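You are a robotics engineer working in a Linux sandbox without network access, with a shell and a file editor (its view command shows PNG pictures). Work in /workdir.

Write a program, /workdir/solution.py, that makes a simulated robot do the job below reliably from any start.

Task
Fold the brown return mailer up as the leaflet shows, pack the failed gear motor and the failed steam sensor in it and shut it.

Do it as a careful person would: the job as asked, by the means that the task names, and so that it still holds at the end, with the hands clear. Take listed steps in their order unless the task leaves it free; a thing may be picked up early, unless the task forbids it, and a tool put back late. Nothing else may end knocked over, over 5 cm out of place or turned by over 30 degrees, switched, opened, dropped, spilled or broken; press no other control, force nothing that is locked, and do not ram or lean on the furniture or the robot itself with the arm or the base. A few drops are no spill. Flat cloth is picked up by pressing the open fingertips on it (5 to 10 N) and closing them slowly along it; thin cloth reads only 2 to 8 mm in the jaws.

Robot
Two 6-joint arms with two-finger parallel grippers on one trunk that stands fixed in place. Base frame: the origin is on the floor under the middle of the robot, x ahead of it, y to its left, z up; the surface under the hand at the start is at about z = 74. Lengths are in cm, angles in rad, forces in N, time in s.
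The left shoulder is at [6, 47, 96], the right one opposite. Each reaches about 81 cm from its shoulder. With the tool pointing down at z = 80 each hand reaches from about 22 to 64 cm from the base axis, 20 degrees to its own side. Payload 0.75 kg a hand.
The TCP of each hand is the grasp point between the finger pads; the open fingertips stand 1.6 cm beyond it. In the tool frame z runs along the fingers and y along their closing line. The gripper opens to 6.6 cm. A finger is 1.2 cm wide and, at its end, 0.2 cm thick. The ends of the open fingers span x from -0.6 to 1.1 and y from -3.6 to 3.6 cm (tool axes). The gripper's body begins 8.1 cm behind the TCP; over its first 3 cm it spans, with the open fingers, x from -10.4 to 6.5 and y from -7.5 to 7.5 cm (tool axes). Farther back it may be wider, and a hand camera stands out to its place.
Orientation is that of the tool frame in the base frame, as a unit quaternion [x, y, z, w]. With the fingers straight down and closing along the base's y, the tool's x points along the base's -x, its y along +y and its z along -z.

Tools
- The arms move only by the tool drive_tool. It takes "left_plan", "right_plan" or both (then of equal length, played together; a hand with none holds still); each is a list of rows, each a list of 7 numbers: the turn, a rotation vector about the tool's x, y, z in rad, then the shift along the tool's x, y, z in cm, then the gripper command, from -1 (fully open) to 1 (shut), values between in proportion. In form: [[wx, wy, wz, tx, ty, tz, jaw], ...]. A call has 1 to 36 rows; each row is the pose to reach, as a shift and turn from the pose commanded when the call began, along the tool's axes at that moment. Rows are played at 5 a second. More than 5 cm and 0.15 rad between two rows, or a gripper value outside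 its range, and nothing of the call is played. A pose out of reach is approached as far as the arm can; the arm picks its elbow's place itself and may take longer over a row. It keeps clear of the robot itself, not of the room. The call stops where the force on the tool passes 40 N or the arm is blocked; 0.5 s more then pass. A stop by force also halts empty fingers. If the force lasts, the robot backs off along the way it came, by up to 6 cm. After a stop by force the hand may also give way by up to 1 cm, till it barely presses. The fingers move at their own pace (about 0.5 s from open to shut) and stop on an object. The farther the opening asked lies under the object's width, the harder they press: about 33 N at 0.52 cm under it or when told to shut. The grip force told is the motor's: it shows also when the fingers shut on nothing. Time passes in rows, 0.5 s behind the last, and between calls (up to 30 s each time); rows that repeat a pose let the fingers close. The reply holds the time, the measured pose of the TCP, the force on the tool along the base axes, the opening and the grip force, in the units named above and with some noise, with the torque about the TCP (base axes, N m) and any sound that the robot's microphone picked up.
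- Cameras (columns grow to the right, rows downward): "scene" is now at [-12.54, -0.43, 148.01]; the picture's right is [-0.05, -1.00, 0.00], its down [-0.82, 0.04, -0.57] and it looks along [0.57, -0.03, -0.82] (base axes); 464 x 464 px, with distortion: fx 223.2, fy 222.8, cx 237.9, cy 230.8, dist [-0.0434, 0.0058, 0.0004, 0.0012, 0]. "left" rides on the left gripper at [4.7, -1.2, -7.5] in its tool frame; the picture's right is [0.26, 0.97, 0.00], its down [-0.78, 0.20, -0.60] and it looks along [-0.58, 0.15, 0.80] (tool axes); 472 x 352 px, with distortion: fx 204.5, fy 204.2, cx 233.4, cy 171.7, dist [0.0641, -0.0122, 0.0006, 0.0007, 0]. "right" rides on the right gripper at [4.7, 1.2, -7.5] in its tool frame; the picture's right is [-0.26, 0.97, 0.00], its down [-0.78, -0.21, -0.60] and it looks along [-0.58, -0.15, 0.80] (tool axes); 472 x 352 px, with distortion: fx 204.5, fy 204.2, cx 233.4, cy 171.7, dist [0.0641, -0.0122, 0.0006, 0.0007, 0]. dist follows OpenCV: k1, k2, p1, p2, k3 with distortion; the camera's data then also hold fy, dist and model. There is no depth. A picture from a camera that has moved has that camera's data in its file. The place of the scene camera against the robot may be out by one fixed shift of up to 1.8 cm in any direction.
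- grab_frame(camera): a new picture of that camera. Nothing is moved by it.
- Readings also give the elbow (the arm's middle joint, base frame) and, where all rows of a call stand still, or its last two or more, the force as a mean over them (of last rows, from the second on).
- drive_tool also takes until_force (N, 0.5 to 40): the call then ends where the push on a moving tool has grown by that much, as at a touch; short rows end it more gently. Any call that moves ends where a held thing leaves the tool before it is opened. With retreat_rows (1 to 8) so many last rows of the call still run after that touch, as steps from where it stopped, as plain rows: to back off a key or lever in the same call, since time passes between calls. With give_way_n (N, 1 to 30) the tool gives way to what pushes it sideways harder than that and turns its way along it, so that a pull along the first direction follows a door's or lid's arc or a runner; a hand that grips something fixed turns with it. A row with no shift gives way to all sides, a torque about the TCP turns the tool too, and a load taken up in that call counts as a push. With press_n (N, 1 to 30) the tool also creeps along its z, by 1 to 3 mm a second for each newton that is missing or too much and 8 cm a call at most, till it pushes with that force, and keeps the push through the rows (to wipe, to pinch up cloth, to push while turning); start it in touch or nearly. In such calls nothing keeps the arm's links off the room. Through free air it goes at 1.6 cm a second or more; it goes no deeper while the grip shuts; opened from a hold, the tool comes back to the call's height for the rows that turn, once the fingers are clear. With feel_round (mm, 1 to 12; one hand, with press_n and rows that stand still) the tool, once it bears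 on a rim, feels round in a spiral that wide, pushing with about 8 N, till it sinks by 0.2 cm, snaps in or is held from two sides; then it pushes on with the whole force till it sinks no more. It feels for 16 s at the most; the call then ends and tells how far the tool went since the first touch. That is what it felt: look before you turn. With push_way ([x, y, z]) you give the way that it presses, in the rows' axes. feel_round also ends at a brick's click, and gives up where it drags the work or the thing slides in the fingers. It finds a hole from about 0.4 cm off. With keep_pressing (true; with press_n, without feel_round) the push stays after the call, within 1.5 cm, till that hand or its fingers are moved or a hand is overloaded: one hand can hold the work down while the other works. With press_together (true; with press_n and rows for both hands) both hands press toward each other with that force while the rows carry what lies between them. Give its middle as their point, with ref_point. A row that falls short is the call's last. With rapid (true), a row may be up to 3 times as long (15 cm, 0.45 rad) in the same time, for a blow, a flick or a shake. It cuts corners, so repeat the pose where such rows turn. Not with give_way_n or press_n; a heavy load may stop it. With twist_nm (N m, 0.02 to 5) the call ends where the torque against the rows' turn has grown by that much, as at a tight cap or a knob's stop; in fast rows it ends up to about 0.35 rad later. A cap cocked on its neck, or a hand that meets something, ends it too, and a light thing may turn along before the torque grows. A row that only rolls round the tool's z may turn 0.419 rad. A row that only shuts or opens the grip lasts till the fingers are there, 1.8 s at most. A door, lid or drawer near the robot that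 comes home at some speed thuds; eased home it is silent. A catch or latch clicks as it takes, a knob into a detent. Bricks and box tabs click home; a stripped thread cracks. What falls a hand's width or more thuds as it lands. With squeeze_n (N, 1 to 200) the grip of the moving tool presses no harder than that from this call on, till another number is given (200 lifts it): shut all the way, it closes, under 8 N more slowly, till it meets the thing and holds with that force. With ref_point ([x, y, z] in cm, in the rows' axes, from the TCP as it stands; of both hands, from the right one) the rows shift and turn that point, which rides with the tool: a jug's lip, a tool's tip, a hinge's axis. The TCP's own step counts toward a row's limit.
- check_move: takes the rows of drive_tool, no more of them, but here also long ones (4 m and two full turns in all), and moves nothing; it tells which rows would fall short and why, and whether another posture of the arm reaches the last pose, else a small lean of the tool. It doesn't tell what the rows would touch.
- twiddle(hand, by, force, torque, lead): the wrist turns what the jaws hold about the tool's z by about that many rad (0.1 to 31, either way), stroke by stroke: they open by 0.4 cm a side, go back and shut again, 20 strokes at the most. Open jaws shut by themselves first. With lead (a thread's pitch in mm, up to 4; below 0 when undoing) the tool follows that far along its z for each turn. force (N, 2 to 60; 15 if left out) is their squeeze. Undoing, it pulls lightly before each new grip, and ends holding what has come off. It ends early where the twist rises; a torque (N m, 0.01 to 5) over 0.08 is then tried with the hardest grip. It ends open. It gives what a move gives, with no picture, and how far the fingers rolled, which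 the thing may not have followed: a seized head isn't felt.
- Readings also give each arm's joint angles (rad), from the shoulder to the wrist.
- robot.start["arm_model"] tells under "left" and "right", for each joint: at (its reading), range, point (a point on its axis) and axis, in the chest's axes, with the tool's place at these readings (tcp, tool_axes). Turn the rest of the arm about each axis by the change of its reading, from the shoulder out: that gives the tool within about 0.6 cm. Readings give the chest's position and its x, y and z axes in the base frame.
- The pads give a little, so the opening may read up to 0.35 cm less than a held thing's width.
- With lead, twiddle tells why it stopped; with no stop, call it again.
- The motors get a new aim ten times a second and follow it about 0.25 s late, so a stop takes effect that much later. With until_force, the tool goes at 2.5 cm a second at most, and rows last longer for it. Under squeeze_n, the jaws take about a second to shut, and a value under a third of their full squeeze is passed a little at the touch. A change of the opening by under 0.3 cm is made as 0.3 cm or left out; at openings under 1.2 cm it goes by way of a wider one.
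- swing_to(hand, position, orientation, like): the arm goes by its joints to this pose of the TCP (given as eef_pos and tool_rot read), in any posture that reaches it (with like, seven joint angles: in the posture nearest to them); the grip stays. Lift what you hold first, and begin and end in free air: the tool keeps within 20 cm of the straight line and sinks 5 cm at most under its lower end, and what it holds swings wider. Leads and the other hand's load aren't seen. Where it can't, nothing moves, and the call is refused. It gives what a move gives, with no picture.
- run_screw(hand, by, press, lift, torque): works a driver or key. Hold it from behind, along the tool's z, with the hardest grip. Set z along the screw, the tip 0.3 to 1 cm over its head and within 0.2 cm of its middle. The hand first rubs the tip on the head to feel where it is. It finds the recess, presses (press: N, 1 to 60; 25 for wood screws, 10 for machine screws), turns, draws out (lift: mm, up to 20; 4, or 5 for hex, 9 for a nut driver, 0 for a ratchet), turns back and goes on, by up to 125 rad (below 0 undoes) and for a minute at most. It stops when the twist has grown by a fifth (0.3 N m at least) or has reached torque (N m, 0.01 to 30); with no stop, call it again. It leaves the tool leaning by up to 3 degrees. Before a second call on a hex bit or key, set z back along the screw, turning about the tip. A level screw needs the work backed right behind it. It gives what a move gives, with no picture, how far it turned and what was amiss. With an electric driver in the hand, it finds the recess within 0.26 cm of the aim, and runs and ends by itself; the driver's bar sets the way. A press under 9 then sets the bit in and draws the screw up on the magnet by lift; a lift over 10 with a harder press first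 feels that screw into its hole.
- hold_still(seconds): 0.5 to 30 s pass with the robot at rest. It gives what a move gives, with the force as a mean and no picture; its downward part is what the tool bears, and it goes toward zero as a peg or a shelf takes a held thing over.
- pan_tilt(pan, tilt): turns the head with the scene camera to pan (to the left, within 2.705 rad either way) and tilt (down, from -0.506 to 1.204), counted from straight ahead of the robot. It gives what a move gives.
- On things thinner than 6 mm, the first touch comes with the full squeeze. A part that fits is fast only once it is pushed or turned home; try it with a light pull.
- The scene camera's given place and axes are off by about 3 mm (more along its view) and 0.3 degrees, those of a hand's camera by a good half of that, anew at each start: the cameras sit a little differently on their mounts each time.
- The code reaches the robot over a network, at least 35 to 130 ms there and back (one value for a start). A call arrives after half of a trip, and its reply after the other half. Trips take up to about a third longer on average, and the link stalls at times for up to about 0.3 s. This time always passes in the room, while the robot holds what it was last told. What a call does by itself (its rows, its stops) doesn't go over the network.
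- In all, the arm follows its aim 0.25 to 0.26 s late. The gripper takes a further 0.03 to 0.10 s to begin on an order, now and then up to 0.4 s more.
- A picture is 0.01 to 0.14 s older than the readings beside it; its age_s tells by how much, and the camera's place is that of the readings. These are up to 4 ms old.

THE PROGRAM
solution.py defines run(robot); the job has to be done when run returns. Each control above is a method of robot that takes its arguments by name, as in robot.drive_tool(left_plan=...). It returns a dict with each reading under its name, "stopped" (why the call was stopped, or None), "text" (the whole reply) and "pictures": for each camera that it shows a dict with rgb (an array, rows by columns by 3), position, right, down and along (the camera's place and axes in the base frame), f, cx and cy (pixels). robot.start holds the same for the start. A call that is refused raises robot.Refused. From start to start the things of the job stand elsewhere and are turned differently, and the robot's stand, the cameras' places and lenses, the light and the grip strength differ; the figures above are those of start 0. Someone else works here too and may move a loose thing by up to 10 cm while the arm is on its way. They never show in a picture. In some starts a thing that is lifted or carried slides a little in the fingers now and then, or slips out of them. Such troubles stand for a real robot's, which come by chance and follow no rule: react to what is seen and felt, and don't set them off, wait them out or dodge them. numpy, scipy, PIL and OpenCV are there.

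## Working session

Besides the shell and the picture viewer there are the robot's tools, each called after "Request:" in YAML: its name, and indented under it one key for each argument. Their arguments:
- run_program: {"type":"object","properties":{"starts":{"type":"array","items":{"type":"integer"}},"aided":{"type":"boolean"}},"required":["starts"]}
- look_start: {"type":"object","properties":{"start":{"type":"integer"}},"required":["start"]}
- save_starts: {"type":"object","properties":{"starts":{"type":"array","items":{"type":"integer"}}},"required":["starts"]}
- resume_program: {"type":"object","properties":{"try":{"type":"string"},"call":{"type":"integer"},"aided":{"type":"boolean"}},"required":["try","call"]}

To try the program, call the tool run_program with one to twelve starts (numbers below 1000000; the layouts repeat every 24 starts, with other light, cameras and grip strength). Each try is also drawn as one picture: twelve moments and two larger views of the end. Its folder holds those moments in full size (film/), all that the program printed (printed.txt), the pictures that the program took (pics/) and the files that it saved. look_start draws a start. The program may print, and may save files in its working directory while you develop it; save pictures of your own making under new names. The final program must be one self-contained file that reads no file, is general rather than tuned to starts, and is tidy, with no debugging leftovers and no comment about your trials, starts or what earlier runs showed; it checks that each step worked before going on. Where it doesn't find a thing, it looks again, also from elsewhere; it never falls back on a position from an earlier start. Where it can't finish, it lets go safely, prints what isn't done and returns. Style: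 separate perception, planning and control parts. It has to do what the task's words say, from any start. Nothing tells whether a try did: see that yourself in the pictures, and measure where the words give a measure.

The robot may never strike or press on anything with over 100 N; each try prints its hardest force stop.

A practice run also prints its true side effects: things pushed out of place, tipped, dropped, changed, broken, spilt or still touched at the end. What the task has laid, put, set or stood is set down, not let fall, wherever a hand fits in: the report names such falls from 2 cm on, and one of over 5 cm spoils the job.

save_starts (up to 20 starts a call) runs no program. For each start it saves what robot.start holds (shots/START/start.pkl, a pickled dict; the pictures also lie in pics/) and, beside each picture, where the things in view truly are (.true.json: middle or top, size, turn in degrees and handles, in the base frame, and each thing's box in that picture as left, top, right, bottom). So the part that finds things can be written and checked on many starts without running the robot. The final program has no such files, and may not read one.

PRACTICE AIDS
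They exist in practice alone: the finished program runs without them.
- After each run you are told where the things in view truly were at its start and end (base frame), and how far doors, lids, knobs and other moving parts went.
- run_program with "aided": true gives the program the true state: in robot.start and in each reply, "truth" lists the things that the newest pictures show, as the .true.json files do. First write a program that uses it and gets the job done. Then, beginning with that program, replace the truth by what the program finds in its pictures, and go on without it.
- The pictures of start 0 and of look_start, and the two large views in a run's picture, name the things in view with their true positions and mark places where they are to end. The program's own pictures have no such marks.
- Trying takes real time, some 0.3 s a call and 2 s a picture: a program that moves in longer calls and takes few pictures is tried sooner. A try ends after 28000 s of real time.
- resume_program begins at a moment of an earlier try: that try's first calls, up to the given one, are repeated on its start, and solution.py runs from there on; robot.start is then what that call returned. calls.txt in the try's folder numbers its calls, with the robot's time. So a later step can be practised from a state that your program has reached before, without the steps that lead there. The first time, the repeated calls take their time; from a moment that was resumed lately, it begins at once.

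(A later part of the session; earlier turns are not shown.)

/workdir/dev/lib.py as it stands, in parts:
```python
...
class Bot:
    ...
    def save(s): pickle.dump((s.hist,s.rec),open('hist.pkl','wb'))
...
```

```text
truly, at the end (base frame, cm): brown return mailer right wall top middle [35.7, -7.4, 80.0], turned to 82.0 degrees (shut 90.0, open 0.0); brown return mailer left wall top middle [36.5, 8.6, 80.0], turned to 81.3 degrees (shut 90.0, open 0.0); brown return mailer right outer wall middle [35.7, -7.7, 77.1], turned to 89.6 degrees (shut 90.0, open 0.0); brown return mailer right inner wall middle [35.7, -7.0, 77.2], turned to 97.3 degrees (shut 90.0, open 0.0); brown return mailer left outer wall middle [36.6, 9.0, 77.1], turned to 89.6 degrees (shut 90.0, open 0.0); brown return mailer right lid wing middle [35.9, -6.1, 77.7], turned to 103.3 degrees (shut 90.0, open 0.0); brown return mailer left inner wall middle [36.5, 8.3, 77.2], turned to 97.9 degrees (shut 90.0, open 0.0); brown return mailer left lid wing middle [36.6, 7.6, 77.6], turned to 96.6 degrees (shut 90.0, open 0.0); brown return mailer lid middle [36.2, 0.6, 79.7], turned to 91.5 degrees (shut 90.0, open 0.0); brown return mailer back wall middle [41.0, 0.4, 77.1], turned to 91.3 degrees (shut 90.0, open 0.0); brown return mailer front wall middle [31.2, 0.9, 77.0], turned to 89.1 degrees (shut 90.0, open 0.0); leaflet middle [70.6, 7.4, 87.3], turned -92.0 degrees
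truly, parts that move: brown return mailer right inner wall turns from 90 (shut) to 0 (open) degrees: -0 at the start, -0 to 111.3 on the way, 97.3 at the end; brown return mailer right wall top turns from 90 (shut) to 0 (open) degrees: -0 at the start, -0 to 89.9 on the way, 82 at the end; brown return mailer right outer wall turns from 90 (shut) to 0 (open) degrees: -0 at the start, -0 to 90.5 on the way, 89.6 at the end; brown return mailer right back ear turns from 90 (shut) to 0 (open) degrees: 0 at the start, -25 to 172 on the way, 89.4 at the end; brown return mailer left front ear turns from 90 (shut) to 0 (open) degrees: -0 at the start, -17.9 to 172 on the way, 89.4 at the end; brown return mailer right front ear turns from 90 (shut) to 0 (open) degrees: -0 at the start, -17.9 to 172 on the way, 89.4 at the end; brown return mailer left outer wall turns from 90 (shut) to 0 (open) degrees: -0 at the start, -0 to 90.4 on the way, 89.6 at the end; brown return mailer front wall turns from 90 (shut) to 0 (open) degrees: 0 at the start, 0 to 144.5 on the way, 89.1 at the end
Could not move the gear motor out of the way: the gear motor is no longer where it was.
The mailer is packed and shut.

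start 97: the program ran to its end; ended at 580 s after 424 calls; force stops 0; side effects: none; picture: runs/101_start97/film.png
truly, at the start (base frame, cm): brown return mailer middle [35.2, -6.2, 74.1], turned -109.0 degrees; failed gear motor middle [36.1, 24.7, 74.9], turned -3.0 degrees; brown return mailer inside top [35.6, -6.4, 74.3], turned -109.0 degrees; failed steam sensor middle [37.8, -33.8, 74.9], turned 15.0 degrees; brown return mailer left front ear middle [31.3, 5.8, 74.1], turned to -0.0 degrees (shut 90.0, open 0.0); brown return mailer left outer wall middle [38.9, 4.4, 74.1], turned to -0.0 degrees (shut 90.0, open 0.0); brown return mailer left wall top middle [39.9, 7.5, 74.1], turned to -0.0 degrees (shut 90.0, open 0.0); brown return mailer left inner wall middle [40.9, 10.4, 74.1], turned to -0.0 degrees (shut 90.0, open 0.0); brown return mailer front wall middle [27.9, -3.7, 74.1], turned to 0.0 degrees (shut 90.0, open 0.0); brown return mailer left back ear middle [45.7, 0.8, 74.1], turned to 0.0 degrees (shut 90.0, open 0.0); brown return mailer right back ear middle [39.1, -18.3, 74.1], turned to 0.0 degrees (shut 90.0, open 0.0); brown return mailer right wall top middle [30.5, -19.9, 74.1], turned to -0.0 degrees (shut 90.0, open 0.0); brown return mailer right outer wall middle [31.5, -16.9, 74.1], turned to -0.0 degrees (shut 90.0, open 0.0); brown return mailer right inner wall middle [29.5, -22.9, 74.1], turned to -0.0 degrees (shut 90.0, open 0.0); brown return mailer back wall middle [42.6, -8.8, 74.1], turned to -0.0 degrees (shut 90.0, open 0.0); brown return mailer right lid wing middle [46.8, -20.1, 74.1], turned to 0.0 degrees (shut 90.0, open 0.0)
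truly, at the end (base frame, cm): brown return mailer right wall top middle [35.2, -7.3, 80.0], turned to 79.5 degrees (shut 90.0, open 0.0); brown return mailer left wall top middle [35.6, 8.8, 80.0], turned to 82.1 degrees (shut 90.0, open 0.0); brown return mailer right outer wall middle [35.2, -7.6, 77.1], turned to 89.6 degrees (shut 90.0, open 0.0); brown return mailer left outer wall middle [35.6, 9.1, 77.1], turned to 89.6 degrees (shut 90.0, open 0.0); brown return mailer right inner wall middle [35.2, -6.9, 77.3], turned to 99.7 degrees (shut 90.0, open 0.0); brown return mailer left inner wall middle [35.6, 8.4, 77.2], turned to 97.1 degrees (shut 90.0, open 0.0); brown return mailer left lid wing middle [35.7, 7.7, 77.6], turned to 96.0 degrees (shut 90.0, open 0.0); brown return mailer right lid wing middle [35.3, -6.0, 77.7], turned to 103.3 degrees (shut 90.0, open 0.0); brown return mailer lid middle [35.4, 0.8, 79.7], turned to 91.5 degrees (shut 90.0, open 0.0); brown return mailer front wall middle [30.4, 0.9, 77.0], turned to 89.1 degrees (shut 90.0, open 0.0); brown return mailer back wall middle [40.2, 0.6, 77.1], turned to 91.3 degrees (shut 90.0, open 0.0); leaflet middle [71.2, 2.0, 87.3], turned -87.0 degrees
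truly, parts that move: brown return mailer left front ear turns from 90 (shut) to 0 (open) degrees: -0 at the start, -16.8 to 172 on the way, 89.4 at the end; brown return mailer left outer wall turns from 90 (shut) to 0 (open) degrees: -0 at the start, -0 to 90.4 on the way, 89.6 at the end; brown return mailer left wall top turns from 90 (shut) to 0 (open) degrees: -0 at the start, -0.1 to 99.2 on the way, 82.1 at the end; brown return mailer left inner wall turns from 90 (shut) to 0 (open) degrees: -0 at the start, -0 to 105.3 on the way, 97.1 at the end; brown return mailer front wall turns from 90 (shut) to 0 (open) degrees: 0 at the start, 0 to 144.1 on the way, 89.1 at the end; brown return mailer left back ear turns from 90 (shut) to 0 (open) degrees: 0 at the start, -9.4 to 172 on the way, 89.4 at the end; brown return mailer right back ear turns from 90 (shut) to 0 (open) degrees: 0 at the start, -24.6 to 172 on the way, 89.4 at the end; brown return mailer right wall top turns from 90 (shut) to 0 (open) degrees: -0 at the start, -0 to 88.7 on the way, 79.5 at the end
The mailer is packed and shut.
```

```bash
cd /workdir; tail -32 runs/101_start86/calls.txt | cut -c1-150; ls runs/101_start86/pics | grep png | tail -22 | tr '\n' ' '; grep -n "class Eyes" -A135 src/e_ctl.py
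```

```text
147 202.5 s drive_tool
148 203.4 s drive_tool
149 204.4 s drive_tool
150 206.4 s drive_tool
151 207.4 s drive_tool
152 207.4 s grab_frame
153 207.5 s grab_frame
154 207.6 s grab_frame
155 208.9 s drive_tool
156 210.3 s drive_tool
157 211.5 s drive_tool
158 212.4 s drive_tool
159 213.8 s drive_tool
160 215.0 s drive_tool
161 215.1 s grab_frame
162 215.2 s grab_frame
163 215.2 s grab_frame
164 216.6 s drive_tool
165 218.1 s drive_tool
166 219.5 s drive_tool
167 220.4 s drive_tool
168 221.8 s drive_tool
169 223.0 s drive_tool
170 223.1 s grab_frame
171 223.1 s grab_frame
172 223.2 s grab_frame
173 224.6 s drive_tool
174 226.0 s drive_tool
175 227.2 s drive_tool
176 228.1 s drive_tool
177 229.5 s drive_tool
178 230.7 s drive_tool
111_left.png 121_scene.png 122_left.png 126_scene.png 127_left.png 149_scene.png 150_left.png 151_right.png 152_scene.png 153_left.png 154_right.png 164_scene.png 165_left.png 173_scene.png 174_left.png 175_right.png 182_scene.png 183_left.png 184_right.png 191_scene.png 192_left.png 193_right.png 
```

```bash
cd /workdir && cat src/c_see.py
```

```text
from b_model import *  #dev


# ---------------------------------------------------------------------------------------------------------------------
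# Perception
# ---------------------------------------------------------------------------------------------------------------------

GAMMA = 1.6
CARD_WARMTH = 0.365
CAMERA_ERRORS = {
    "scene": vec(1, 1, 1, 0.005, 0.005, 0.005),
    LEFT: vec(*[0.03] * 6, *[0.15] * 3, *[0.003] * 3),
    RIGHT: vec(*[0.03] * 6, *[0.15] * 3, *[0.003] * 3),
}


class Outline:
    """Points round every panel of the flat blank, with the edge's direction and the creases that carry each point."""

    def __init__(self):
        points, tangents, self.slices = [], [], {}
        for name, panel in PANELS.items():
            first, outline = len(points), np.c_[panel[3], np.zeros(len(panel[3]))]
            for a, b in zip(outline, np.roll(outline, -1, axis=0)):
                count = int(np.linalg.norm(b - a) / 0.5) + 1
                points += list(np.linspace(a, b, count, endpoint=False))
                tangents += [unit(b - a) * (k > 0) for k in range(count)]
            self.slices[name] = slice(first, len(points))
        self.points, self.tangents = np.array(points), np.array(tangents)
        x, y = self.points[:, 0], self.points[:, 1]
        notch, tabs = (abs(x) < 1.3) & (y < -10.5), (abs(x) > 20) & (abs(y) < 1.2)
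        self.straight = self.tangents.any(axis=1) & ~notch & ~tabs
        self.carried = np.zeros((len(points), len(CREASES)), bool)
        for name, part in self.slices.items():
            while name != "floor":
                self.carried[part, CREASES.index(name)] = True
                name = PANELS[name][0]

    def place(self, frames):
        """The points on the card's two faces, and the tangents, in the base frame."""
        faces, tangents = np.zeros((2, *self.points.shape)), np.zeros_like(self.points)
        for name, part in self.slices.items():
            R, t = frames[name]
            faces[0, part] = self.points[part] @ R.T + t
            faces[1, part] = faces[0, part] + CARD * R[:, 2]
            tangents[part] = self.tangents[part] @ R.T
        return faces, tangents


OUTLINE = Outline()


def sample(image, pixels):
    """Values of an image at a 2-D array of pixel positions; 0 outside the image."""
    return cv2.remap(image, pixels.astype(np.float32), None, cv2.INTER_LINEAR)


def colour_cast(warmth):
    """The warmth of the grey table: the value for which most pixels show either the table or the card."""
    counts = np.convolve(np.histogram(warmth, 72, (-0.08, -0.08 + 2 * CARD_WARMTH))[0], np.ones(5), "same")
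    return np.float32(-0.08 + (np.argmax(counts[:36] + counts[36:]) + 0.5) * CARD_WARMTH / 36)


class View:
    """A picture with the true pose of its camera, and which pixels show card, the background or the robot."""

    def __init__(self, camera, picture, arms, errors):
        self.camera = camera
        self.focal, self.centre = vec(picture["f"], picture["fy"]), vec(picture["cx"], picture["cy"])
        self.distortion = vec(*picture["dist"])
        self.given = (vec(*picture["position"]), np.column_stack([picture[k] for k in ("right", "down", "along")]))
        self.carrier = (arms[camera].kin, arms[camera].q) if camera in arms else None
        self.place(errors[camera])

        self.shape, hulls = picture["rgb"].shape[:2], []
        for name, arm in arms.items():
            pose = arm.pose().opened(arm.width)
            hulls += finger_hulls(pose) + ([] if name == camera else body_hulls(pose) + arm.kin.link_hulls(arm.q))
        margin = np.ones((5, 5) if camera == "scene" else (11, 11))
        self.clear = 1 - cv2.dilate(self.fill([self.project(hull) for hull in hulls]), margin)

        rgb = cv2.GaussianBlur((np.float32(picture["rgb"]) + 2) ** GAMMA, (0, 0), 0.7)
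        yellow, blue = rgb[..., :2].mean(axis=2), rgb[..., 2]
        self.light, warmth = yellow ** (1 / GAMMA), np.log(yellow / blue) / GAMMA
        cast = colour_cast(warmth[(self.clear > 0) & (self.light > 35)])
        self.warmth, self.brown = warmth - cast, yellow - np.exp(cast * GAMMA) * blue
        self.card = self.clear * np.clip((self.warmth - CARD_WARMTH / 2) / 0.08, -1, 1)

    def place(self, error, wobble=np.zeros(6)):
        """Sets the pose from the camera's fixed errors and this picture's own; notes how it depends on the first."""
        position, axes = self.given
        R, self.by_error = np.eye(3), np.eye(6)
        if self.carrier:
            kin, q = self.carrier
            D, t = kin.displacement(q, error[:6])
            position, axes = D @ position + t, D @ axes
            p, R, J = kin.chain(q + error[:6])
            J[:3] -= cross_matrix(position - p) @ J[3:]
            self.by_error = np.hstack([J, np.kron(np.eye(2), R)])
        self.position = position + R @ error[-6:-3] + wobble[:3]
        self.axes = from_rotvec(R @ error[-3:] + wobble[3:]) @ axes

    def project(self, points):
        """Pixel positions; points behind the camera land far outside the picture."""
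        local = (points - self.position) @ self.axes
        flat = local[..., :2] / np.maximum(local[..., 2:], 0.3)
        k1, k2, p1, p2, _ = self.distortion
        x, y = np.moveaxis(np.clip(flat, -1.5, 1.5), -1, 0)
        r = np.minimum(x * x + y * y, 2.5)
        skew = np.stack([2 * p1 * x * y + p2 * (r + 2 * x * x), p1 * (r + 2 * y * y) + 2 * p2 * x * y], axis=-1)
        return self.centre + self.focal * (flat * (1 + k1 * r + k2 * r * r)[..., None] + skew)

    def on_plane(self, pixels, height):
        """The points at this height that the pixels show."""
        matrix = np.array([[self.focal[0], 0, self.centre[0]], [0, self.focal[1], self.centre[1]], [0, 0, 1]])
        flat = cv2.undistortPoints(np.float64(pixels).reshape(-1, 1, 2), matrix, self.distortion).reshape(-1, 2)
        rays = np.c_[flat, np.ones(len(flat))] @ self.axes.T
        return self.position + rays * (height - self.position[2]) / rays[:, 2:]

    def fill(self, groups, zoom=1):
        """A mask of the convex hulls of groups of pixel positions."""
        mask = np.zeros(np.multiply(self.shape, zoom), np.uint8)
        for pixels in groups:
            fixed = np.round(np.clip(pixels.reshape(-1, 2), -9000, 9000) * zoom * 16).astype(np.int32)
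            cv2.fillConvexPoly(mask, cv2.convexHull(fixed), 1, shift=4)
        return mask.astype(np.float32)

    def silhouette(self, faces, zoom=1):
        pixels = self.project(faces)
        return self.fill([pixels[:, part] for part in OUTLINE.slices.values()], zoom)

    def rim(self, faces, tangents):
        """The outline points that lie in plain sight on the silhouette: their indices, places, pixels and normals.

        Points seen against the wooden floor in front of the table are left out, since it has the card's colour.
        """
        pixels = self.project(faces)
        along = self.project(faces[0] + 0.05 * tangents) - pixels[0]
        normals = unit(along[:, ::-1] * (1, -1) + 1e-9)
        for part in OUTLINE.slices.values():
            outward = pixels[0, part] - pixels[0, part].mean(axis=0)
            normals[part] *= np.sign((normals[part] * outward).sum(axis=1, keepdims=True))
        outer = ((pixels * normals).sum(axis=2).argmax(axis=0), np.arange(len(normals)))
        points, pixels = faces[outer], pixels[outer]
        probes = pixels[:, None] + normals[:, None] * vec(-2, 1.2, 2.2, 3.2)[:, None]
        covered = sample(self.silhouette(faces, zoom=2), 2 * probes) > 0.5
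        good = OUTLINE.straight & covered[:, 0] & ~covered[:, 1:].any(axis=1)
        good &= (sample(self.clear, probes) > 0.99).all(axis=1) & ((points - self.position) @ self.axes[:, 2] > 4)
        good &= np.linalg.norm(along, axis=1) > 0.02
        behind = self.on_plane(probes[:, -1], TABLE)
        good &= (behind[:, 0] > TABLE_FRONT) | ((behind - self.position) @ self.axes[:, 2] < 0)
        return np.flatnonzero(good), points[good], pixels[good], normals[good]

    def edge_offsets(self, pixels, normals, radius):
        """How far out along each normal the card ends, and whether such an end was found."""
        steps = np.arange(-radius - 3, radius + 3.01, 0.5)
        probes = pixels[:, None] + normals[:, None] * steps[:, None]
        sums = np.cumsum(sample(self.card, probes), axis=1)
        contrast = (sums[:, 5:-7] - sums[:, :-12] - sums[:, 11:-1] + sums[:, 6:-6]) / 5
        best = (contrast - 0.5 * abs(steps[6:-6]) / radius).argmax(axis=1)
        rows, window = np.arange(len(best))[:, None], best[:, None] + 6 + np.arange(-4, 5)
        brown = sample(self.brown, probes)
        drop = np.maximum(brown[rows, window - 1] - brown[rows, window + 1], 1e-3) ** 3
        return (drop * steps[window]).sum(axis=1) / drop.sum(axis=1), contrast[rows[:, 0], best] > 1.2

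    def sensitivity(self, points, normals):
        """Pixels along each normal for each cm that the point moves along the base axes."""
        local = (points - self.position) @ self.axes
        across = normals * self.focal / local[:, 2:]
        return np.c_[across, -(across * local[:, :2]).sum(axis=1) / local[:, 2]] @ self.axes.T


def doubt(shift=1.0, heading=5.0, lift=0.03, tilt=0.2, creases=None):
    """Standard deviations for a fit: the floor's shift and turn, then the creases' angles."""
    angles = {**dict.fromkeys(CREASES, 1.0), **(creases or {})}
    return np.r_[shift, shift, lift, np.radians([tilt, tilt, heading, *angles.values()])]


FLAT = doubt(10, 20, 0.01, 0.01, dict.fromkeys(CREASES, 0.01))


def adjusted(mailer, change):
    angles = {name: mailer.angles[name] + np.degrees(by) for name, by in zip(CREASES, change[6:])}
    return Mailer(mailer.origin + change[:3], from_rotvec(change[3:6]) @ mailer.axes, angles)


def fit(views, expected, spread, errors, reaches=(1.5, 1.0, 0.7, 0.5, 0.4), calibrate=False):
    """Fits the mailer's silhouette to the views, searching so many cm round it in turn; to calibrate, the errors too.

    Returns the mailer, and the share of its silhouette that agrees with the pictures.
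    """
    blocks = {"mailer": spread}
    for view in views:
        blocks[view] = np.repeat((0.03, 0.0003) if view.camera == "scene" else (0.08, 0.003), 3)
    if calibrate:
        blocks.update(CAMERA_ERRORS)
    ends = np.cumsum([len(block) for block in blocks.values()])
    slots = {key: slice(end - len(block), end) for (key, block), end in zip(blocks.items(), ends)}
    stiffness, x = np.concatenate(list(blocks.values())) ** -2.0, np.zeros(ends[-1])

    for reach in reaches:
        mailer = adjusted(expected, x[slots["mailer"]])
        frames = mailer.frames()
        faces, tangents = OUTLINE.place(frames)
        hinges = np.array([frames[name][0] @ vec(*PANELS[name][2], 0) for name in CREASES])
        pivots = np.array([frames[name][0] @ vec(*PANELS[name][1], MID) + frames[name][1] for name in CREASES])
        rows, misses, noises, count = [np.zeros((0, len(x)))], [[]], [[]], 1
        for view in views:
            view.place(x[slots[view.camera]] if calibrate else errors[view.camera], x[slots[view]])
            index, points, pixels, normals = view.rim(faces, tangents)
            if not len(index):
                continue
            g = view.sensitivity(points, normals)
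            scale = np.linalg.norm(g, axis=1)
            offsets, found = view.edge_offsets(pixels, normals, int(np.clip(reach * np.median(scale), 2, 40)))
            row = np.zeros((len(index), len(x)))
            by_crease = np.cross(points, g) @ hinges.T - g @ np.cross(hinges, pivots).T
            row[:, slots["mailer"]] = np.c_[g, np.cross(points - mailer.origin, g), by_crease * OUTLINE.carried[index]]
            row[:, slots[view]] = -np.c_[g, np.cross(points - view.position, g)]
            if calibrate:
                row[:, slots[view.camera]] = row[:, slots[view]] @ view.by_error
            rows.append((row / scale[:, None])[found])
            misses.append((offsets / scale)[found])
            noises.append(np.hypot(0.25 / scale, 0.06)[found])
            count += len(index)
        J, miss, noise = np.vstack(rows), np.concatenate(misses), np.concatenate(noises)
        step = np.zeros(len(x))
        for width in vec(1, 0.7, 0.5, 0.4) * reach:
            weight = 0.2 / noise ** 2 / (1 + ((miss - J @ step) / np.hypot(width, noise)) ** 2) ** 2
            information = J.T @ (J * weight[:, None]) + np.diag(stiffness)
            step = np.linalg.solve(information, J.T @ (weight * miss) - stiffness * x)
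        x += step

    if calibrate:
        errors.update({camera: x[slots[camera]] for camera in CAMERA_ERRORS})
    return adjusted(expected, x[slots["mailer"]]), np.count_nonzero(abs(miss - J @ step) < 3 * noise) / count


def search_place(view, mailer, reach, turns):
    """The place on the table, up to so many cm and these turns away, where the mailer best covers the card seen."""
    def best_shift(guess, radius):
        mask = view.silhouette(OUTLINE.place(guess.frames())[0])
        template = 2 * mask - cv2.dilate(mask, np.ones((7, 7)))
        x, y, w, h = cv2.boundingRect(np.uint8(template != 0))
        if min(w, h) < 10:
            return -1, guess
        area = np.pad(view.card, radius)[y:y + h + 2 * radius, x:x + w + 2 * radius]
        scores = cv2.matchTemplate(area, template[y:y + h, x:x + w], cv2.TM_CCORR) / abs(template).sum()
        _, score, _, at = cv2.minMaxLoc(scores)
        origin = view.on_plane(view.project(guess.origin) + at - radius, guess.origin[2])[0]
        return score, replace(guess, origin=origin)

    radius = int(reach * view.focal[0] / np.linalg.norm(mailer.origin - view.position))
    rough = [best_shift(mailer.moved(0, by), radius)[1] for by in turns]
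    return max((best_shift(guess, 6) for guess in rough), key=lambda found: found[0])[1]


def search_angles(views, mailer, options):
    """Of several sets of crease angles, the one with which the mailer best covers the card seen."""
    def cover(guess):
        faces = OUTLINE.place(guess.frames())[0]
        return sum((view.silhouette(faces) * view.card).sum() * ((view.position - guess.origin) ** 2).sum()
                   for view in views)

    return max((mailer.folded(angles) for angles in options), key=cover)


def find_part(view, part, near, reach):
    """The middle of a part that lies within reach of a point, and the heading of its length; None if it is not seen."""
    cell = 0.25 if view.camera == "scene" else 0.1
    steps = np.arange(-reach - 6, reach + 6, cell)
    grid = np.stack(np.meshgrid(near[0] + steps, near[1] + steps, [TABLE + part.height / 2], indexing="ij"), axis=-1)
    grid = grid[:, :, 0]
    clear, light, warmth = (sample(image, view.project(grid)) for image in (view.clear, view.light, view.warmth))
    clear = clear > 0.99
    plain = clear & (abs(warmth) < 0.12)
    if np.count_nonzero(plain) < 100:
        return None
    pale = (light > 1.45 * np.percentile(light[plain], 40)) & (warmth < 0.12)
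    blue = warmth < -0.3
    disc = cv2.getStructuringElement(cv2.MORPH_ELLIPSE, (int(0.7 / cell) | 1,) * 2)
    mask = cv2.morphologyEx(np.uint8((pale | blue) & clear), cv2.MORPH_CLOSE, disc)
    mask = cv2.morphologyEx(mask, cv2.MORPH_OPEN, disc)
    found = []
    for contour in cv2.findContours(mask, cv2.RETR_EXTERNAL, cv2.CHAIN_APPROX_NONE)[0]:
        blob = cv2.fillConvexPoly(np.zeros_like(mask), cv2.convexHull(contour), 1)
        inside = blob > 0
        points = grid[inside]
        spreads, ways = np.linalg.eigh(np.cov(points[:, :2].T))
        width, length = 3.7 * np.sqrt(spreads)
        middle = points.mean(axis=0)
        distance = np.linalg.norm(middle[:2] - near[:2])
        if (-0.7 < width - part.width < 2.0 and -0.9 < length - part.length < 2.2 and distance < reach
                and (blue[inside].mean() > 0.15) == part.blue and clear[cv2.dilate(blob, np.ones((3, 3))) > 0].all()):
            found.append((distance, middle, np.degrees(np.arctan2(ways[1, 1], ways[0, 1]))))
    return min(found, key=lambda candidate: candidate[0])[1:] if found else None


def find_in_box(view, mailer, part):
    """The X at which a part lies in the box, told by its colour; None if it is not there."""
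    cell = 0.2
    x, y = np.meshgrid(np.arange(-6.8, 6.9, cell), np.arange(-4, 4.1, cell))
    pixels = view.project(mailer.origin + np.dstack([x, y, np.full_like(x, CARD + part.height)]) @ mailer.axes.T)
    warmth = sample(view.warmth, pixels)
    shown = (sample(view.clear, pixels) > 0.99) & (warmth < -0.2 if part.blue else abs(warmth) < 0.15)
    return x[shown].mean() if np.count_nonzero(shown) * cell ** 2 > (1 if part.blue else 7) else None


class Eyes:
    """Takes pictures and keeps track of the mailer and the parts."""
    AGREEMENT = 0.6
    HEAD_POSES = [(0.3, 0.9), (-0.3, 0.9), (0.0, 1.0)]

    def __init__(self, hands):
        self.hands = hands
        self.errors = {camera: np.zeros(len(spread)) for camera, spread in CAMERA_ERRORS.items()}
        self.mailer = Mailer(vec(0, 0, 0), np.eye(3)).placed(42, 0, 0)
        self.usual = dict(self.mailer.angles)
        self.scene = None

    def view(self, camera):
        picture = self.hands.call("grab_frame", camera=camera)["pictures"][camera]
        view = View(camera, picture, self.hands.arms, self.errors)
        if camera == "scene":
            self.scene = view
        return view

    def expect(self, angles):
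        """Notes the angles at which creases are expected from now on."""
        self.usual.update(angles)
        self.mailer = self.mailer.folded(angles)

    def find_blank(self):
        """Finds the flat mailer with the head's camera; the head turns to look again where it is not seen."""
        for head in (None, *self.HEAD_POSES):
            if head:
                self.hands.call("pan_tilt", pan=head[0], tilt=head[1])
            view = self.view("scene")
            guess = search_place(view, self.mailer, 24, range(-180, 180, 6))
            blank, agreement = fit([view], guess, FLAT, dict(self.errors), calibrate=True)
            if agreement > self.AGREEMENT:
                self.mailer = blank.levelled().folded(self.usual)
                return
        raise Trouble("the flat mailer is not to be seen")

    def calibrate(self, views):
        """Finds the arms' and cameras' fixed errors from many views of the flat blank."""
        errors = dict(self.errors)
        blank, agreement = fit(views, self.mailer, FLAT, errors, calibrate=True,
                               reaches=(3, 3, 2.5, 2, 1.5, 1, 0.7, 0.5, 0.4, 0.3))
        require(agreement > self.AGREEMENT, "the views of the flat mailer do not agree")
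        self.mailer, self.errors = blank.levelled().folded(self.usual), errors
        for name, arm in self.hands.arms.items():
            arm.offset = errors[name][:6]
            arm.rebase()

    def sight(self, hand):
        """The mailer as one hand's camera alone sees it: a frame in which that arm's remaining errors cancel."""
        expected = self.mailer.levelled().folded(self.usual)
        seen, agreement = fit([self.view(hand)], expected, doubt(0.7, 3, 0.7, 1, self.crease_doubts()), self.errors)
        require(agreement > self.AGREEMENT and np.linalg.norm(seen.origin - expected.origin) < 1.2,
                "the mailer is no longer where it was")
        return seen

    def crease_doubts(self):
        return {name: 2 if angle == 0 else 5 for name, angle in self.usual.items()}

    def look(self, cameras, unknown=(), aloft=False):
        """Measures the mailer. Unknown lists sets of crease angles to try where the usual ones may not hold."""
        views = [self.view(camera) for camera in ("scene", *cameras)]
        creases = {**self.crease_doubts(), **{name: 25 for angles in unknown for name in angles}}
        spread = doubt(3, 10, *((0.8, 4) if aloft else (0.1, 1)), creases)
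        base = (self.mailer if aloft else self.mailer.levelled()).folded(self.usual)
        best = (0, None)
        for reach, turns in ((0, ()), (4, range(-12, 13, 4)), (15, range(-48, 49, 4))):
            guess = search_place(views[0], base, reach, turns) if reach else base
            if unknown:
                guess = fit(views, guess, spread, self.errors, reaches=(1.5, 1.0))[0].folded(self.usual)
                guess = search_angles(views, guess, unknown)
            mailer, agreement = fit(views, guess, spread, self.errors)
            best = max(best, (agreement, mailer), key=lambda found: found[0])
            if agreement > 0.8:
                break
        require(best[0] > self.AGREEMENT, "the mailer does not look as it should")
        self.mailer = best[1]
        return self.mailer
```

```bash
cd /workdir && python - <<'E'
from PIL import Image
r='runs/101_start86/pics/'
im=Image.new('RGB',(1416,464+352))
for i,n in enumerate(['152_scene','164_scene','173_scene']): im.paste(Image.open(r+n+'.png'),(472*i,0))
for i,n in enumerate(['165_left','174_left','175_right']): im.paste(Image.open(r+n+'.png'),(472*i,464))
im.save('tmp/m.png')
E
cat dev/stub; cat dev/h2.py | head -120
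```

```text
#!/bin/bash
cat > /workdir/solution.py <<X
import sys; sys.path.insert(0,'/workdir/dev')
import h2
def run(robot): h2.run(robot,$1)
X
"""dev harness round the real program: logs against truth, saves looks and snapshots"""
import sys,os,pickle,copy,builtins,traceback,time
sys.path.insert(0,'/workdir/src')
from f_job import *
import f_job,c_see,e_ctl
np.set_printoptions(precision=2,suppress=True,linewidth=250)
_log=open('log.txt','a',buffering=1) if '/runs/' in os.getcwd() else None
def log(*a): builtins.print(*a,file=_log)
def both(*a): builtins.print(*a);log('##',*a)
f_job.print=both
NAMES={'front':'front wall','back':'back wall','lid':'lid','flap':'tuck flap'};AB={'front':'F','back':'B','lid':'L','flap':'T'}
for h in SIDE:
    for k,v,a in(('front ear','front ear','fe'),('back ear','back ear','be'),('wing','lid wing','w'),('outer','outer wall','o'),('top','wall top','t'),('inner','inner wall','i')):NAMES[f'{h} {k}']=f'{h} {v}';AB[f'{h} {k}']=h[0]+a
MN='brown return mailer'
class G: th={};fresh={};n=0;depth=0;last=None;job=None;views=[];shown={};off=vec(0,0,0)
def where(skip=0):
    f=sys._getframe();o=[]
    while f:
        if f.f_code.co_filename.endswith('f_job.py') and f.f_code.co_name not in('work','attempt','run','press','<lambda>','look','sighting'):o.append(f'{f.f_code.co_name}:{f.f_lineno}')
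        f=f.f_back
    return '<'.join(o[:2])
def tangles(): return {k:G.th[f'{MN} {v}']['now'] for k,v in NAMES.items() if f'{MN} {v}' in G.th}
def tbox():
    m=G.th.get(MN);return m and table_frame(vec(*m['centre'])+G.off,m['yaw']+90)
def state():
    m=G.th.get(MN)
    if not m:return ''
    o='';b=f"box{m['centre']} {m['yaw']+90:.0f} t{m['tilt']}"
    if b!=G.shown.get('box'):o+=b;G.shown['box']=b
    for k,a in tangles().items():
        if abs(a-G.shown.get(k,0))>=2:o+=f' {AB[k]}={a:.0f}';G.shown[k]=a
    for p in PARTS:
        t=G.th.get('failed '+p.name)
        if t:
            b=f" {p.name.split()[1]}{t['centre']} {t['yaw']:.0f} t{t['tilt']}"
            if b!=G.shown.get(p.name):o+=b;G.shown[p.name]=b
    return o
class Proxy:
    def __init__(s,r):s.r=r;s.Refused=r.Refused;s.start=r.start;s.note(r.start)
    def note(s,r):
        G.fresh={}
        for t in r.get('truth') or []:G.fresh[t['name']]=G.th[t['name']]=t
        if 'left_force' in r:G.last=r
    def __getattr__(s,tool):
        def f(**k):
            G.n+=1;r=getattr(s.r,tool)(**k);s.note(r)
            ex=[l for l in r['text'].split('\n') if l and not l.startswith(('time','left_','right_','chest','head pan','left joints','right joints','taken','stops so far'))]
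            if ex:log('  !!',G.n,where(),ex)
            if tool=='drive_tool' and Hands.ROWS_PER_CALL<36:
                B=tbox();o=f'     .{G.n}'
                for h in SIDE:
                    if h+'_plan' in k:A=G.job.hands[h];A.read(r);S=Stance(h,B);o+=f' {h[0]} {S.tip(A).round(1)} F{(S.mirror*(S.axes.T@r[h+"_force"])).round().astype(int)} w{A.width}'
                log('    ',' '.join((o+' | '+state()).split()).replace('[ ','['))
            return r
        return f
def wrap(name):
    orig=getattr(Hands,name)
    def f(s,*a,**k):
        G.depth+=1
        try:return orig(s,*a,**k)
        finally:
            G.depth-=1
            if not G.depth:
                hs=list(a[0]) if name in('move','reach') else [a[0]] if name!='wait' else []
                o=f'[{G.n}] {G.last["time"]:.0f}s {name} {where()}';B=tbox() or G.job.mailer.levelled()
                for h in hs:
                    S=Stance(h,B);A=s[h];F=S.mirror*(S.axes.T@G.last[h+'_force'])
                    o+=f' | {h[0]} {S.tip(A).round(1)} e{(S.mirror*(S.axes.T@(A.pose().p-A.goal.p))).round(1)} F{F.round().astype(int)} w{A.width}'+(f' g{G.last[h+"_grip_force"]:.0f}' if G.last[h+'_grip_force']>1 else '')
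                log(' '.join((o+' | '+state()).split()).replace('[ ','['))
    setattr(Hands,name,f)
for n in('move','reach','keep_pressing','swing','wait'):wrap(n)
_vi=View.__init__
def vi(s,camera,picture,arms,errors):
    _vi(s,camera,picture,arms,errors);s.raw=(G.n,camera,picture,copy.deepcopy(arms),copy.deepcopy(errors));G.views.append(s.raw)
View.__init__=vi
def dump(kind,**k):
    pickle.dump(dict(views=G.views,th=copy.deepcopy(G.th),off=G.off,at=where(),**k),open(f'{kind}_{G.n:03d}.pkl','wb'));G.views=[]
def versus(m):
    B=tbox()
    if not B:return f'{m.origin} {m.heading:.0f} '+' '.join(f'{AB[k]}={a:.0f}' for k,a in m.angles.items() if abs(a)>3)
    T=tangles();return f'd{(m.origin-B.origin-(0,0,G.th[MN]["centre"][2]-74.15)).round(2)} {wrapped(m.heading-B.heading):.1f} '+' '.join(f'{AB[k]}={m.angles[k]:.0f}/{a:.0f}' for k,a in T.items() if abs(m.angles[k]-a)>3.5)
AG=[];_fit=c_see.fit
def fit2(*a,**k):r=_fit(*a,**k);AG.append(round(float(r[1]),2));return r
c_see.fit=fit2
_look=Eyes.look
def look(s,cameras,*a,**k):
    G.views=[];AG.clear();inp=dict(mailer=s.mailer,usual=dict(s.usual),errors=copy.deepcopy(s.errors),cameras=cameras,a=a,k=k);t=time.process_time();ok=False
    try:r=_look(s,cameras,*a,**k);ok=True;return r
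    finally:log(f'[{G.n}] LOOK {where()} {"".join(c[0] for c in cameras)} {time.process_time()-t:.1f}s ag{AG} '+(versus(s.mailer) if ok else 'FAILED'),state());dump('look',out=s.mailer,**inp)
Eyes.look=look
_cal=Eyes.calibrate
def cal(s,views):
    AG.clear();m=s.mailer;G.views=[v.raw for v in views];dump('cal',mailer=m);_cal(s,views)
    if MN in G.th:G.off=(s.mailer.origin-G.th[MN]['centre'])*(1,1,0)
    log('CAL',AG,'off',G.off,versus(s.mailer),'scene',s.errors['scene'][:3],*[np.degrees(s.errors[h][:6]) for h in SIDE])
Eyes.calibrate=cal
_fp=c_see.find_part
def fp(view,part,near,reach):
    r=_fp(view,part,near,reach);t=G.th.get('failed '+part.name)
    log(f'[{G.n}] PART {part.name} {view.camera}',r and (f"d{(r[0]-t['centre']-G.off)[:2]} {wrapped(r[1]-t['yaw'],180):.0f}" if t else r));G.views=[view.raw];dump('part',part=part,near=near,reach=reach);return r
f_job.find_part=fp
_lb=c_see.find_in_box
def lb(view,mailer,part):
    r=_lb(view,mailer,part);log(f'[{G.n}] INBOX',r);G.views=[view.raw];dump('inbox',part=part,mailer=mailer);return r
f_job.find_in_box=lb
def snapshot(job,i):
    r,sc=job.hands.robot,job.eyes.scene;job.hands.robot=job.eyes.scene=None
    pickle.dump((job,i,G.n,G.th,G.off),open(f'snap_{i:02d}.pkl','wb'));job.hands.robot,job.eyes.scene=r,sc
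def split_in(names,n):
    o=Hands.move
    def f(s,*a,**k):
        Hands.ROWS_PER_CALL=n if where().split(':')[0] in names else 36
        try:return o(s,*a,**k)
        finally:Hands.ROWS_PER_CALL=36
    Hands.move=f
def run(robot,resume=None,stop=None,attempts=None,then=None,split=None):
    if split:split_in(*split)
    P=Proxy(robot);first=0
    if attempts:f_job.ATTEMPTS=attempts
    if resume:
```

View /workdir/tmp/m.png

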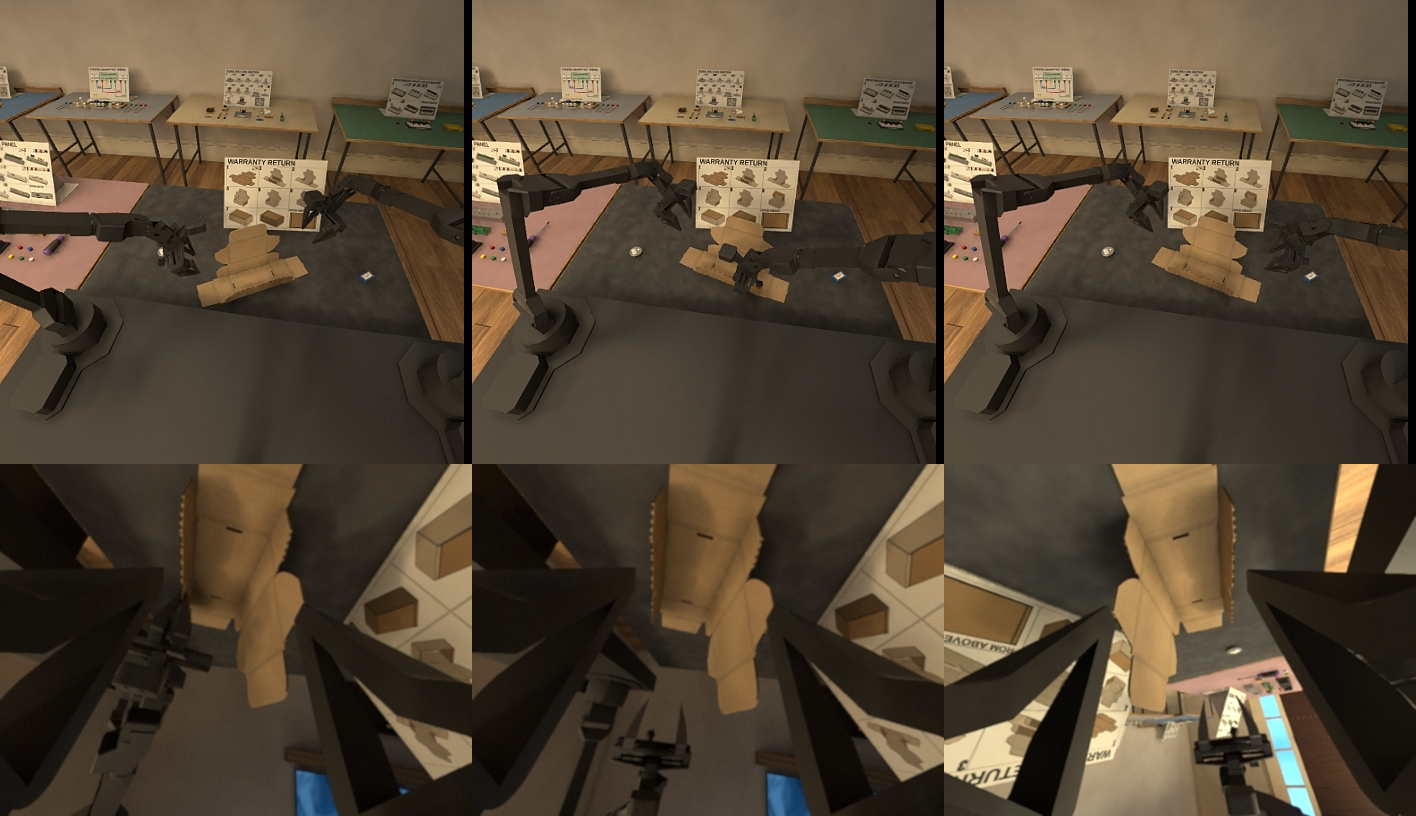

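```bash
cd /workdir && sed -n 120,150p dev/h2.py; ls dev | tr '\n' ' '; dev/stub "stop=7,attempts=2"
```

```text
    if resume:
        import glob;d,i=resume;job,first,G.n,G.th,G.off=pickle.load(open(glob.glob(f'/workdir/runs/{d}*/snap_{i:02d}.pkl')[0],'rb'));job.hands.robot=P;G.job=job
        for k,v in Job(Proxy0()).__dict__.items():job.__dict__.setdefault(k,v)
        job.hands.wait(0.5)
    else:job=G.job=Job(P)
    try:
        for i,(name,step) in list(enumerate(job.steps()))[first:stop]:
            snapshot(job,i);log(f'=== {i} {name} (resume call {G.n}) t={G.last["time"]:.0f}')
            if not job.attempt(name,step):both('Not done from',name);break
        else:
            snapshot(job,stop or 99);both(f'ALL DONE (resume call {G.n}) t={G.last["time"]:.0f}')
        if then:then(job)
        job.eyes.view('scene');G.shown={};log('END',state())
    except Exception:both(traceback.format_exc())
class Proxy0:
    start=pickle.load(open('/workdir/shots/0/start.pkl','rb'))
def logged(name):
    o=getattr(f_job,name)
    def f(*a,**k):
        t=time.process_time();r=o(*a,**k);log(f'PLAN {name} {time.process_time()-t:.1f}s',[x if not isinstance(x,(Mailer,Grasp)) else round(x.heading) if isinstance(x,Mailer) else x.pitch for x in r]);return r
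    setattr(f_job,name,f)
for n in('plan_edge_clamp','plan_scoop','plan_grasp'):logged(n)
_sight=Eyes.sight
def sight(s,hand,*a,**k):
    G.views=[];AG.clear();inp=dict(mailer=s.mailer,usual=dict(s.usual),errors=copy.deepcopy(s.errors));r=None
    try:r=_sight(s,hand,*a,**k);return r
    finally:log(f'[{G.n}] SIGHT {where()} {hand[0]} ag{AG} '+(versus(r)+f' tilt{np.degrees(r.axes[:2,2]).round(1)}' if r else 'FAILED'),state());dump('sight',out=r,**inp)
Eyes.sight=sight
__pycache__ build clr.py ctl.py dall dry.py dry2.py drypatch.py ed.py endcheck.py ev.py fit0.py fit1.py fit2.py geo2.py h2.py hx.py ik.py lg lg2 lib.py ll model.py mont.py ops.py ov.py pre rect.py resight.py rp.py sn.py srch.py stub t1.py tr viz.py x.py x_lid.py xs 
```

Request:
run_program:
  starts: [86]
  aided: true

```text
start 86: the program ran to its end; ended at 248 s after 188 calls; force stops 0; side effects: none; picture: runs/102_start86/film.png
truly, at the start (base frame, cm): brown return mailer middle [35.9, -1.8, 74.1], turned -69.0 degrees; failed gear motor middle [41.8, 29.2, 74.9], turned -141.0 degrees; brown return mailer inside top [36.2, -1.6, 74.3], turned -69.0 degrees; failed steam sensor middle [39.4, -28.2, 74.9], turned -93.0 degrees; brown return mailer left outer wall middle [31.8, 8.7, 74.1], turned to -0.0 degrees (shut 90.0, open 0.0); brown return mailer left wall top middle [30.7, 11.8, 74.1], turned to -0.0 degrees (shut 90.0, open 0.0); brown return mailer right front ear middle [32.3, -14.0, 74.1], turned to -0.0 degrees (shut 90.0, open 0.0); brown return mailer left back ear middle [39.4, 10.4, 74.1], turned to 0.0 degrees (shut 90.0, open 0.0); brown return mailer left inner wall middle [29.6, 14.7, 74.1], turned to -0.0 degrees (shut 90.0, open 0.0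); brown return mailer right outer wall middle [39.9, -12.3, 74.1], turned to -0.0 degrees (shut 90.0, open 0.0); brown return mailer right wall top middle [41.0, -15.3, 74.1], turned to -0.0 degrees (shut 90.0, open 0.0); brown return mailer front wall middle [28.6, -4.5, 74.1], turned to 0.0 degrees (shut 90.0, open 0.0); brown return mailer left front ear middle [25.1, 5.0, 74.1], turned to -0.0 degrees (shut 90.0, open 0.0); brown return mailer right inner wall middle [42.1, -18.2, 74.1], turned to -0.0 degrees (shut 90.0, open 0.0); brown return mailer back wall middle [43.2, 1.0, 74.1], turned to -0.0 degrees (shut 90.0, open 0.0); brown return mailer left lid wing middle [47.0, 12.4, 74.1], turned to 0.0 degrees (shut 90.0, open 0.0)
truly, at the end (base frame, cm): brown return mailer middle [39.2, -0.5, 74.1], turned -106.0 degrees; failed gear motor middle [43.2, 39.1, 74.9], turned -142.0 degrees; brown return mailer inside top [39.6, -0.6, 74.3], turned -106.0 degrees; failed steam sensor middle [43.0, -39.4, 74.9], turned -54.0 degrees; brown return mailer right lid wing middle [43.4, -11.4, 84.5], turned to 0.6 degrees (shut 90.0, open 0.0); brown return mailer left lid wing middle [48.6, 6.5, 84.5], turned to 0.1 degrees (shut 90.0, open 0.0); brown return mailer right inner wall middle [34.2, -17.4, 74.2], turned to 0.0 degrees (shut 90.0, open 0.0); brown return mailer left inner wall middle [44.1, 16.4, 74.2], turned to 0.1 degrees (shut 90.0, open 0.0); brown return mailer right front ear middle [31.2, -8.7, 76.9], turned to -3.5 degrees (shut 90.0, open 0.0); brown return mailer right back ear middle [41.7, -11.7, 76.8], turned to -1.1 degrees (shut 90.0, open 0.0); brown return mailer right wall top middle [35.1, -14.4, 74.2], turned to 0.0 degrees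 (shut 90.0, open 0.0); brown return mailer left back ear middle [47.2, 7.7, 76.8], turned to 1.5 degrees (shut 90.0, open 0.0); brown return mailer left wall top middle [43.2, 13.4, 74.2], turned to 0.3 degrees (shut 90.0, open 0.0); brown return mailer left front ear middle [38.4, 8.1, 77.1], turned to 88.7 degrees (shut 90.0, open 0.0); brown return mailer right outer wall middle [36.0, -11.3, 74.2], turned to 0.2 degrees (shut 90.0, open 0.0); brown return mailer tuck flap middle [47.4, -2.9, 91.6], turned to 0.7 degrees (shut 90.0, open 0.0)
truly, parts that move: brown return mailer left outer wall turns from 90 (shut) to 0 (open) degrees: -0 at the start, -0 to 2.5 on the way, 0.4 at the end; brown return mailer left wall top turns from 90 (shut) to 0 (open) degrees: -0 at the start, -0 to 0.3 on the way, 0.3 at the end; brown return mailer right front ear turns from 90 (shut) to 0 (open) degrees: -0 at the start, -15.8 to 0.1 on the way, -3.5 at the end; brown return mailer left back ear turns from 90 (shut) to 0 (open) degrees: 0 at the start, -23.8 to 42.9 on the way, 1.5 at the end; brown return mailer left inner wall turns from 90 (shut) to 0 (open) degrees: -0 at the start, -0 to 0.1 on the way, 0.1 at the end; brown return mailer right outer wall turns from 90 (shut) to 0 (open) degrees: -0 at the start, -0 to 0.6 on the way, 0.2 at the end; brown return mailer right wall top turns from 90 (shut) to 0 (open) degrees: -0 at the start, -0 to -0 on the way, 0 at the end; brown return mailer front wall turns from 90 (shut) to 0 (open) degrees: 0 at the start, 0 to 143.8 on the way, 83.2 at the end
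Could not fold the left front ear in: the mailer does not look as it should.
Could not fold the right front ear in: the mailer does not look as it should.
Could not fold the right front ear in: the mailer does not look as it should.
Not done from fold the right front ear in
```

```bash
cd /workdir && dev/build; dev/lg 102 "LOOK|CAL|##"
```

```text
1890 lines; long: []
--- /workdir/runs/102_start86
CAL [0.91] off [-0.02  0.33 -0.  ] d[0.   0.   0.05] -0.1  scene [-0.14 -0.29 -0.56] [ 0.84  0.32 -0.32 -2.39  0.1  -0.96] [ 0.36  0.69 -0.93  0.43  0.45 -0.02]
[63] LOOK fold_front_wall:208 lr 0.2s ag[0.92, 0.92] d[-0.04  0.02  0.15] -0.1  
[77] LOOK fold_front_wall:211 lr 0.2s ag[0.9, 0.9] d[ 0.02 -0.04  0.05] -0.3  
[94] LOOK fold_front_wall:218 l 0.1s ag[0.91] d[ 0.05  0.03 -0.01] -0.1  
[103] LOOK fold_back_wall:241 l 0.1s ag[0.88] d[-0.06 -0.02 -0.03] 0.1 rfe=0/-4 
[108] LOOK fold_back_wall:246 l 0.1s ag[0.82] d[-0.08 -0.06 -0.11] 0.4 rfe=0/-4 
[128] LOOK check_walls:268<fold_back_wall:265 lr 0.5s ag[0.6, 0.61, 0.61, 0.61, 0.61, 0.61] d[-0.1  -0.05  0.06] 0.3  
[131] LOOK take:60<fold_ear:280 lr 0.4s ag[0.61, 0.61, 0.61] d[-0.1  -0.05  0.06] 0.4  
[141] LOOK sweep:273<fold_ear:282 l 0.4s ag[0.46, 0.46, 0.46] FAILED 
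## Could not fold the left front ear in: the mailer does not look as it should.
[151] LOOK take:60<fold_ear:280 lr 0.5s ag[0.6, 0.6, 0.6] d[-0.03 -0.04  0.1 ] 0.1  
[160] LOOK sweep:273<fold_ear:282 l 0.1s ag[0.87] d[-0.01  0.03 -0.04] 0.2  
[172] LOOK take:60<fold_ear:280 lr 0.5s ag[0.58, 0.58, 0.58] FAILED 
## Could not fold the right front ear in: the mailer does not look as it should.
[181] LOOK take:60<fold_ear:280 lr 0.5s ag[0.58, 0.58, 0.58] FAILED 
## Could not fold the right front ear in: the mailer does not look as it should.
## Not done from fold the right front ear in
```

```bash
cd /workdir && cat dev/rp.py; cat dev/ev.py | head -40; ls runs/102_start86/*.pkl | tr '\n' ' '; ls runs/*/look_*.pkl | wc -l; ls -d runs/09[0-9]* | tr '\n' ' '
```

```text
import sys,pickle;sys.path.insert(0,'/workdir/src')
from f_job import *
from PIL import Image
def load(f):
    d=pickle.load(open(f,'rb'));d['V']=[View(*v[1:]) for v in d['views']];return d
def side(files,out,z=1):
    ims=[]
    for f in files:
        for v in pickle.load(open(f,'rb'))['views']:ims.append(v[2]['rgb'])
    h=max(i.shape[0] for i in ims);im=np.hstack([np.pad(i,((0,h-i.shape[0]),(0,0),(0,0))) for i in ims])
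    Image.fromarray(im).resize((int(im.shape[1]*z),int(h*z)),Image.LANCZOS).save(out)
if __name__=='__main__':side(sys.argv[1:],'/workdir/tmp/side.png',1.4)
from geo2 import *
import pickle
st=pickle.load(open('/workdir/shots/23/start.pkl','rb'));K={h:Kinematics(st['arm_model'][h],vec(0,0,96)) for h in SIDE}
M=Mailer(vec(0,0,0),np.eye(3))
def ev(h,G,other=None,m=None,q=None,verbose=False,skip=()):
    """lim sing table plat far hand card(body)"""
    q=K[h].posture(lookout(h,M.placed(37,0,0)),False) if q is None else q;o=[];cp=card_pts(m) if m else None
    for g in G:
        q,e=K[h].solve(g.p,g.R,q)
        if e>0.1:q,e=K[h].solve(g.p,g.R,q)
        P=pts(g);L=links(K[h],q);mg=np.degrees(np.minimum(q-K[h].range[:,0],K[h].range[:,1]-q))
        c=min([d for d,n in gap(g,cp,skip) if n[-1]=='B']) if m else 9
        r=[mg.min()-e*5,np.degrees(q[4]),P[NF:,2].min()-74,np.linalg.norm(np.maximum(P[:,[0,2]]-[17,83],0),axis=1).min(),60-max((P[:,0]-0.15*(P[:,2]-74)).max(),(L[:,0]-0.15*(L[:,2]-74)).max()+4),hh(g,other) if other else 20,c];o.append(r)
        if verbose:print(np.degrees(q).round(),np.array(r).round(1))
    return np.min(o,0).round(1)
runs/102_start86/cal_025.pkl runs/102_start86/look_063.pkl runs/102_start86/look_077.pkl runs/102_start86/look_094.pkl runs/102_start86/look_103.pkl runs/102_start86/look_108.pkl runs/102_start86/look_128.pkl runs/102_start86/look_131.pkl runs/102_start86/look_141.pkl runs/102_start86/look_151.pkl runs/102_start86/look_160.pkl runs/102_start86/look_172.pkl runs/102_start86/look_181.pkl runs/102_start86/part_026.pkl runs/102_start86/part_028.pkl runs/102_start86/part_029.pkl runs/102_start86/part_033.pkl runs/102_start86/part_035.pkl runs/102_start86/part_045.pkl runs/102_start86/part_049.pkl runs/102_start86/part_051.pkl runs/102_start86/sight_065.pkl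 runs/102_start86/sight_079.pkl runs/102_start86/snap_00.pkl runs/102_start86/snap_01.pkl runs/102_start86/snap_02.pkl runs/102_start86/snap_03.pkl runs/102_start86/snap_04.pkl runs/102_start86/snap_05.pkl runs/102_start86/snap_06.pkl 835
runs/090_start42 runs/091_start54 runs/091_start55 runs/091_start56 runs/091_start57 runs/091_start58 runs/091_start59 runs/091_start60 runs/091_start61 runs/092_start62 runs/092_start63 runs/092_start64 runs/092_start65 runs/092_start66 runs/092_start67 runs/092_start68 runs/092_start69 runs/092_start70 runs/092_start71 runs/092_start72 runs/092_start73 runs/093_start63 runs/093_start65 runs/094_start63 runs/095_start65 runs/096_start65 runs/097_start65 runs/098_start65 runs/099_start63 
```

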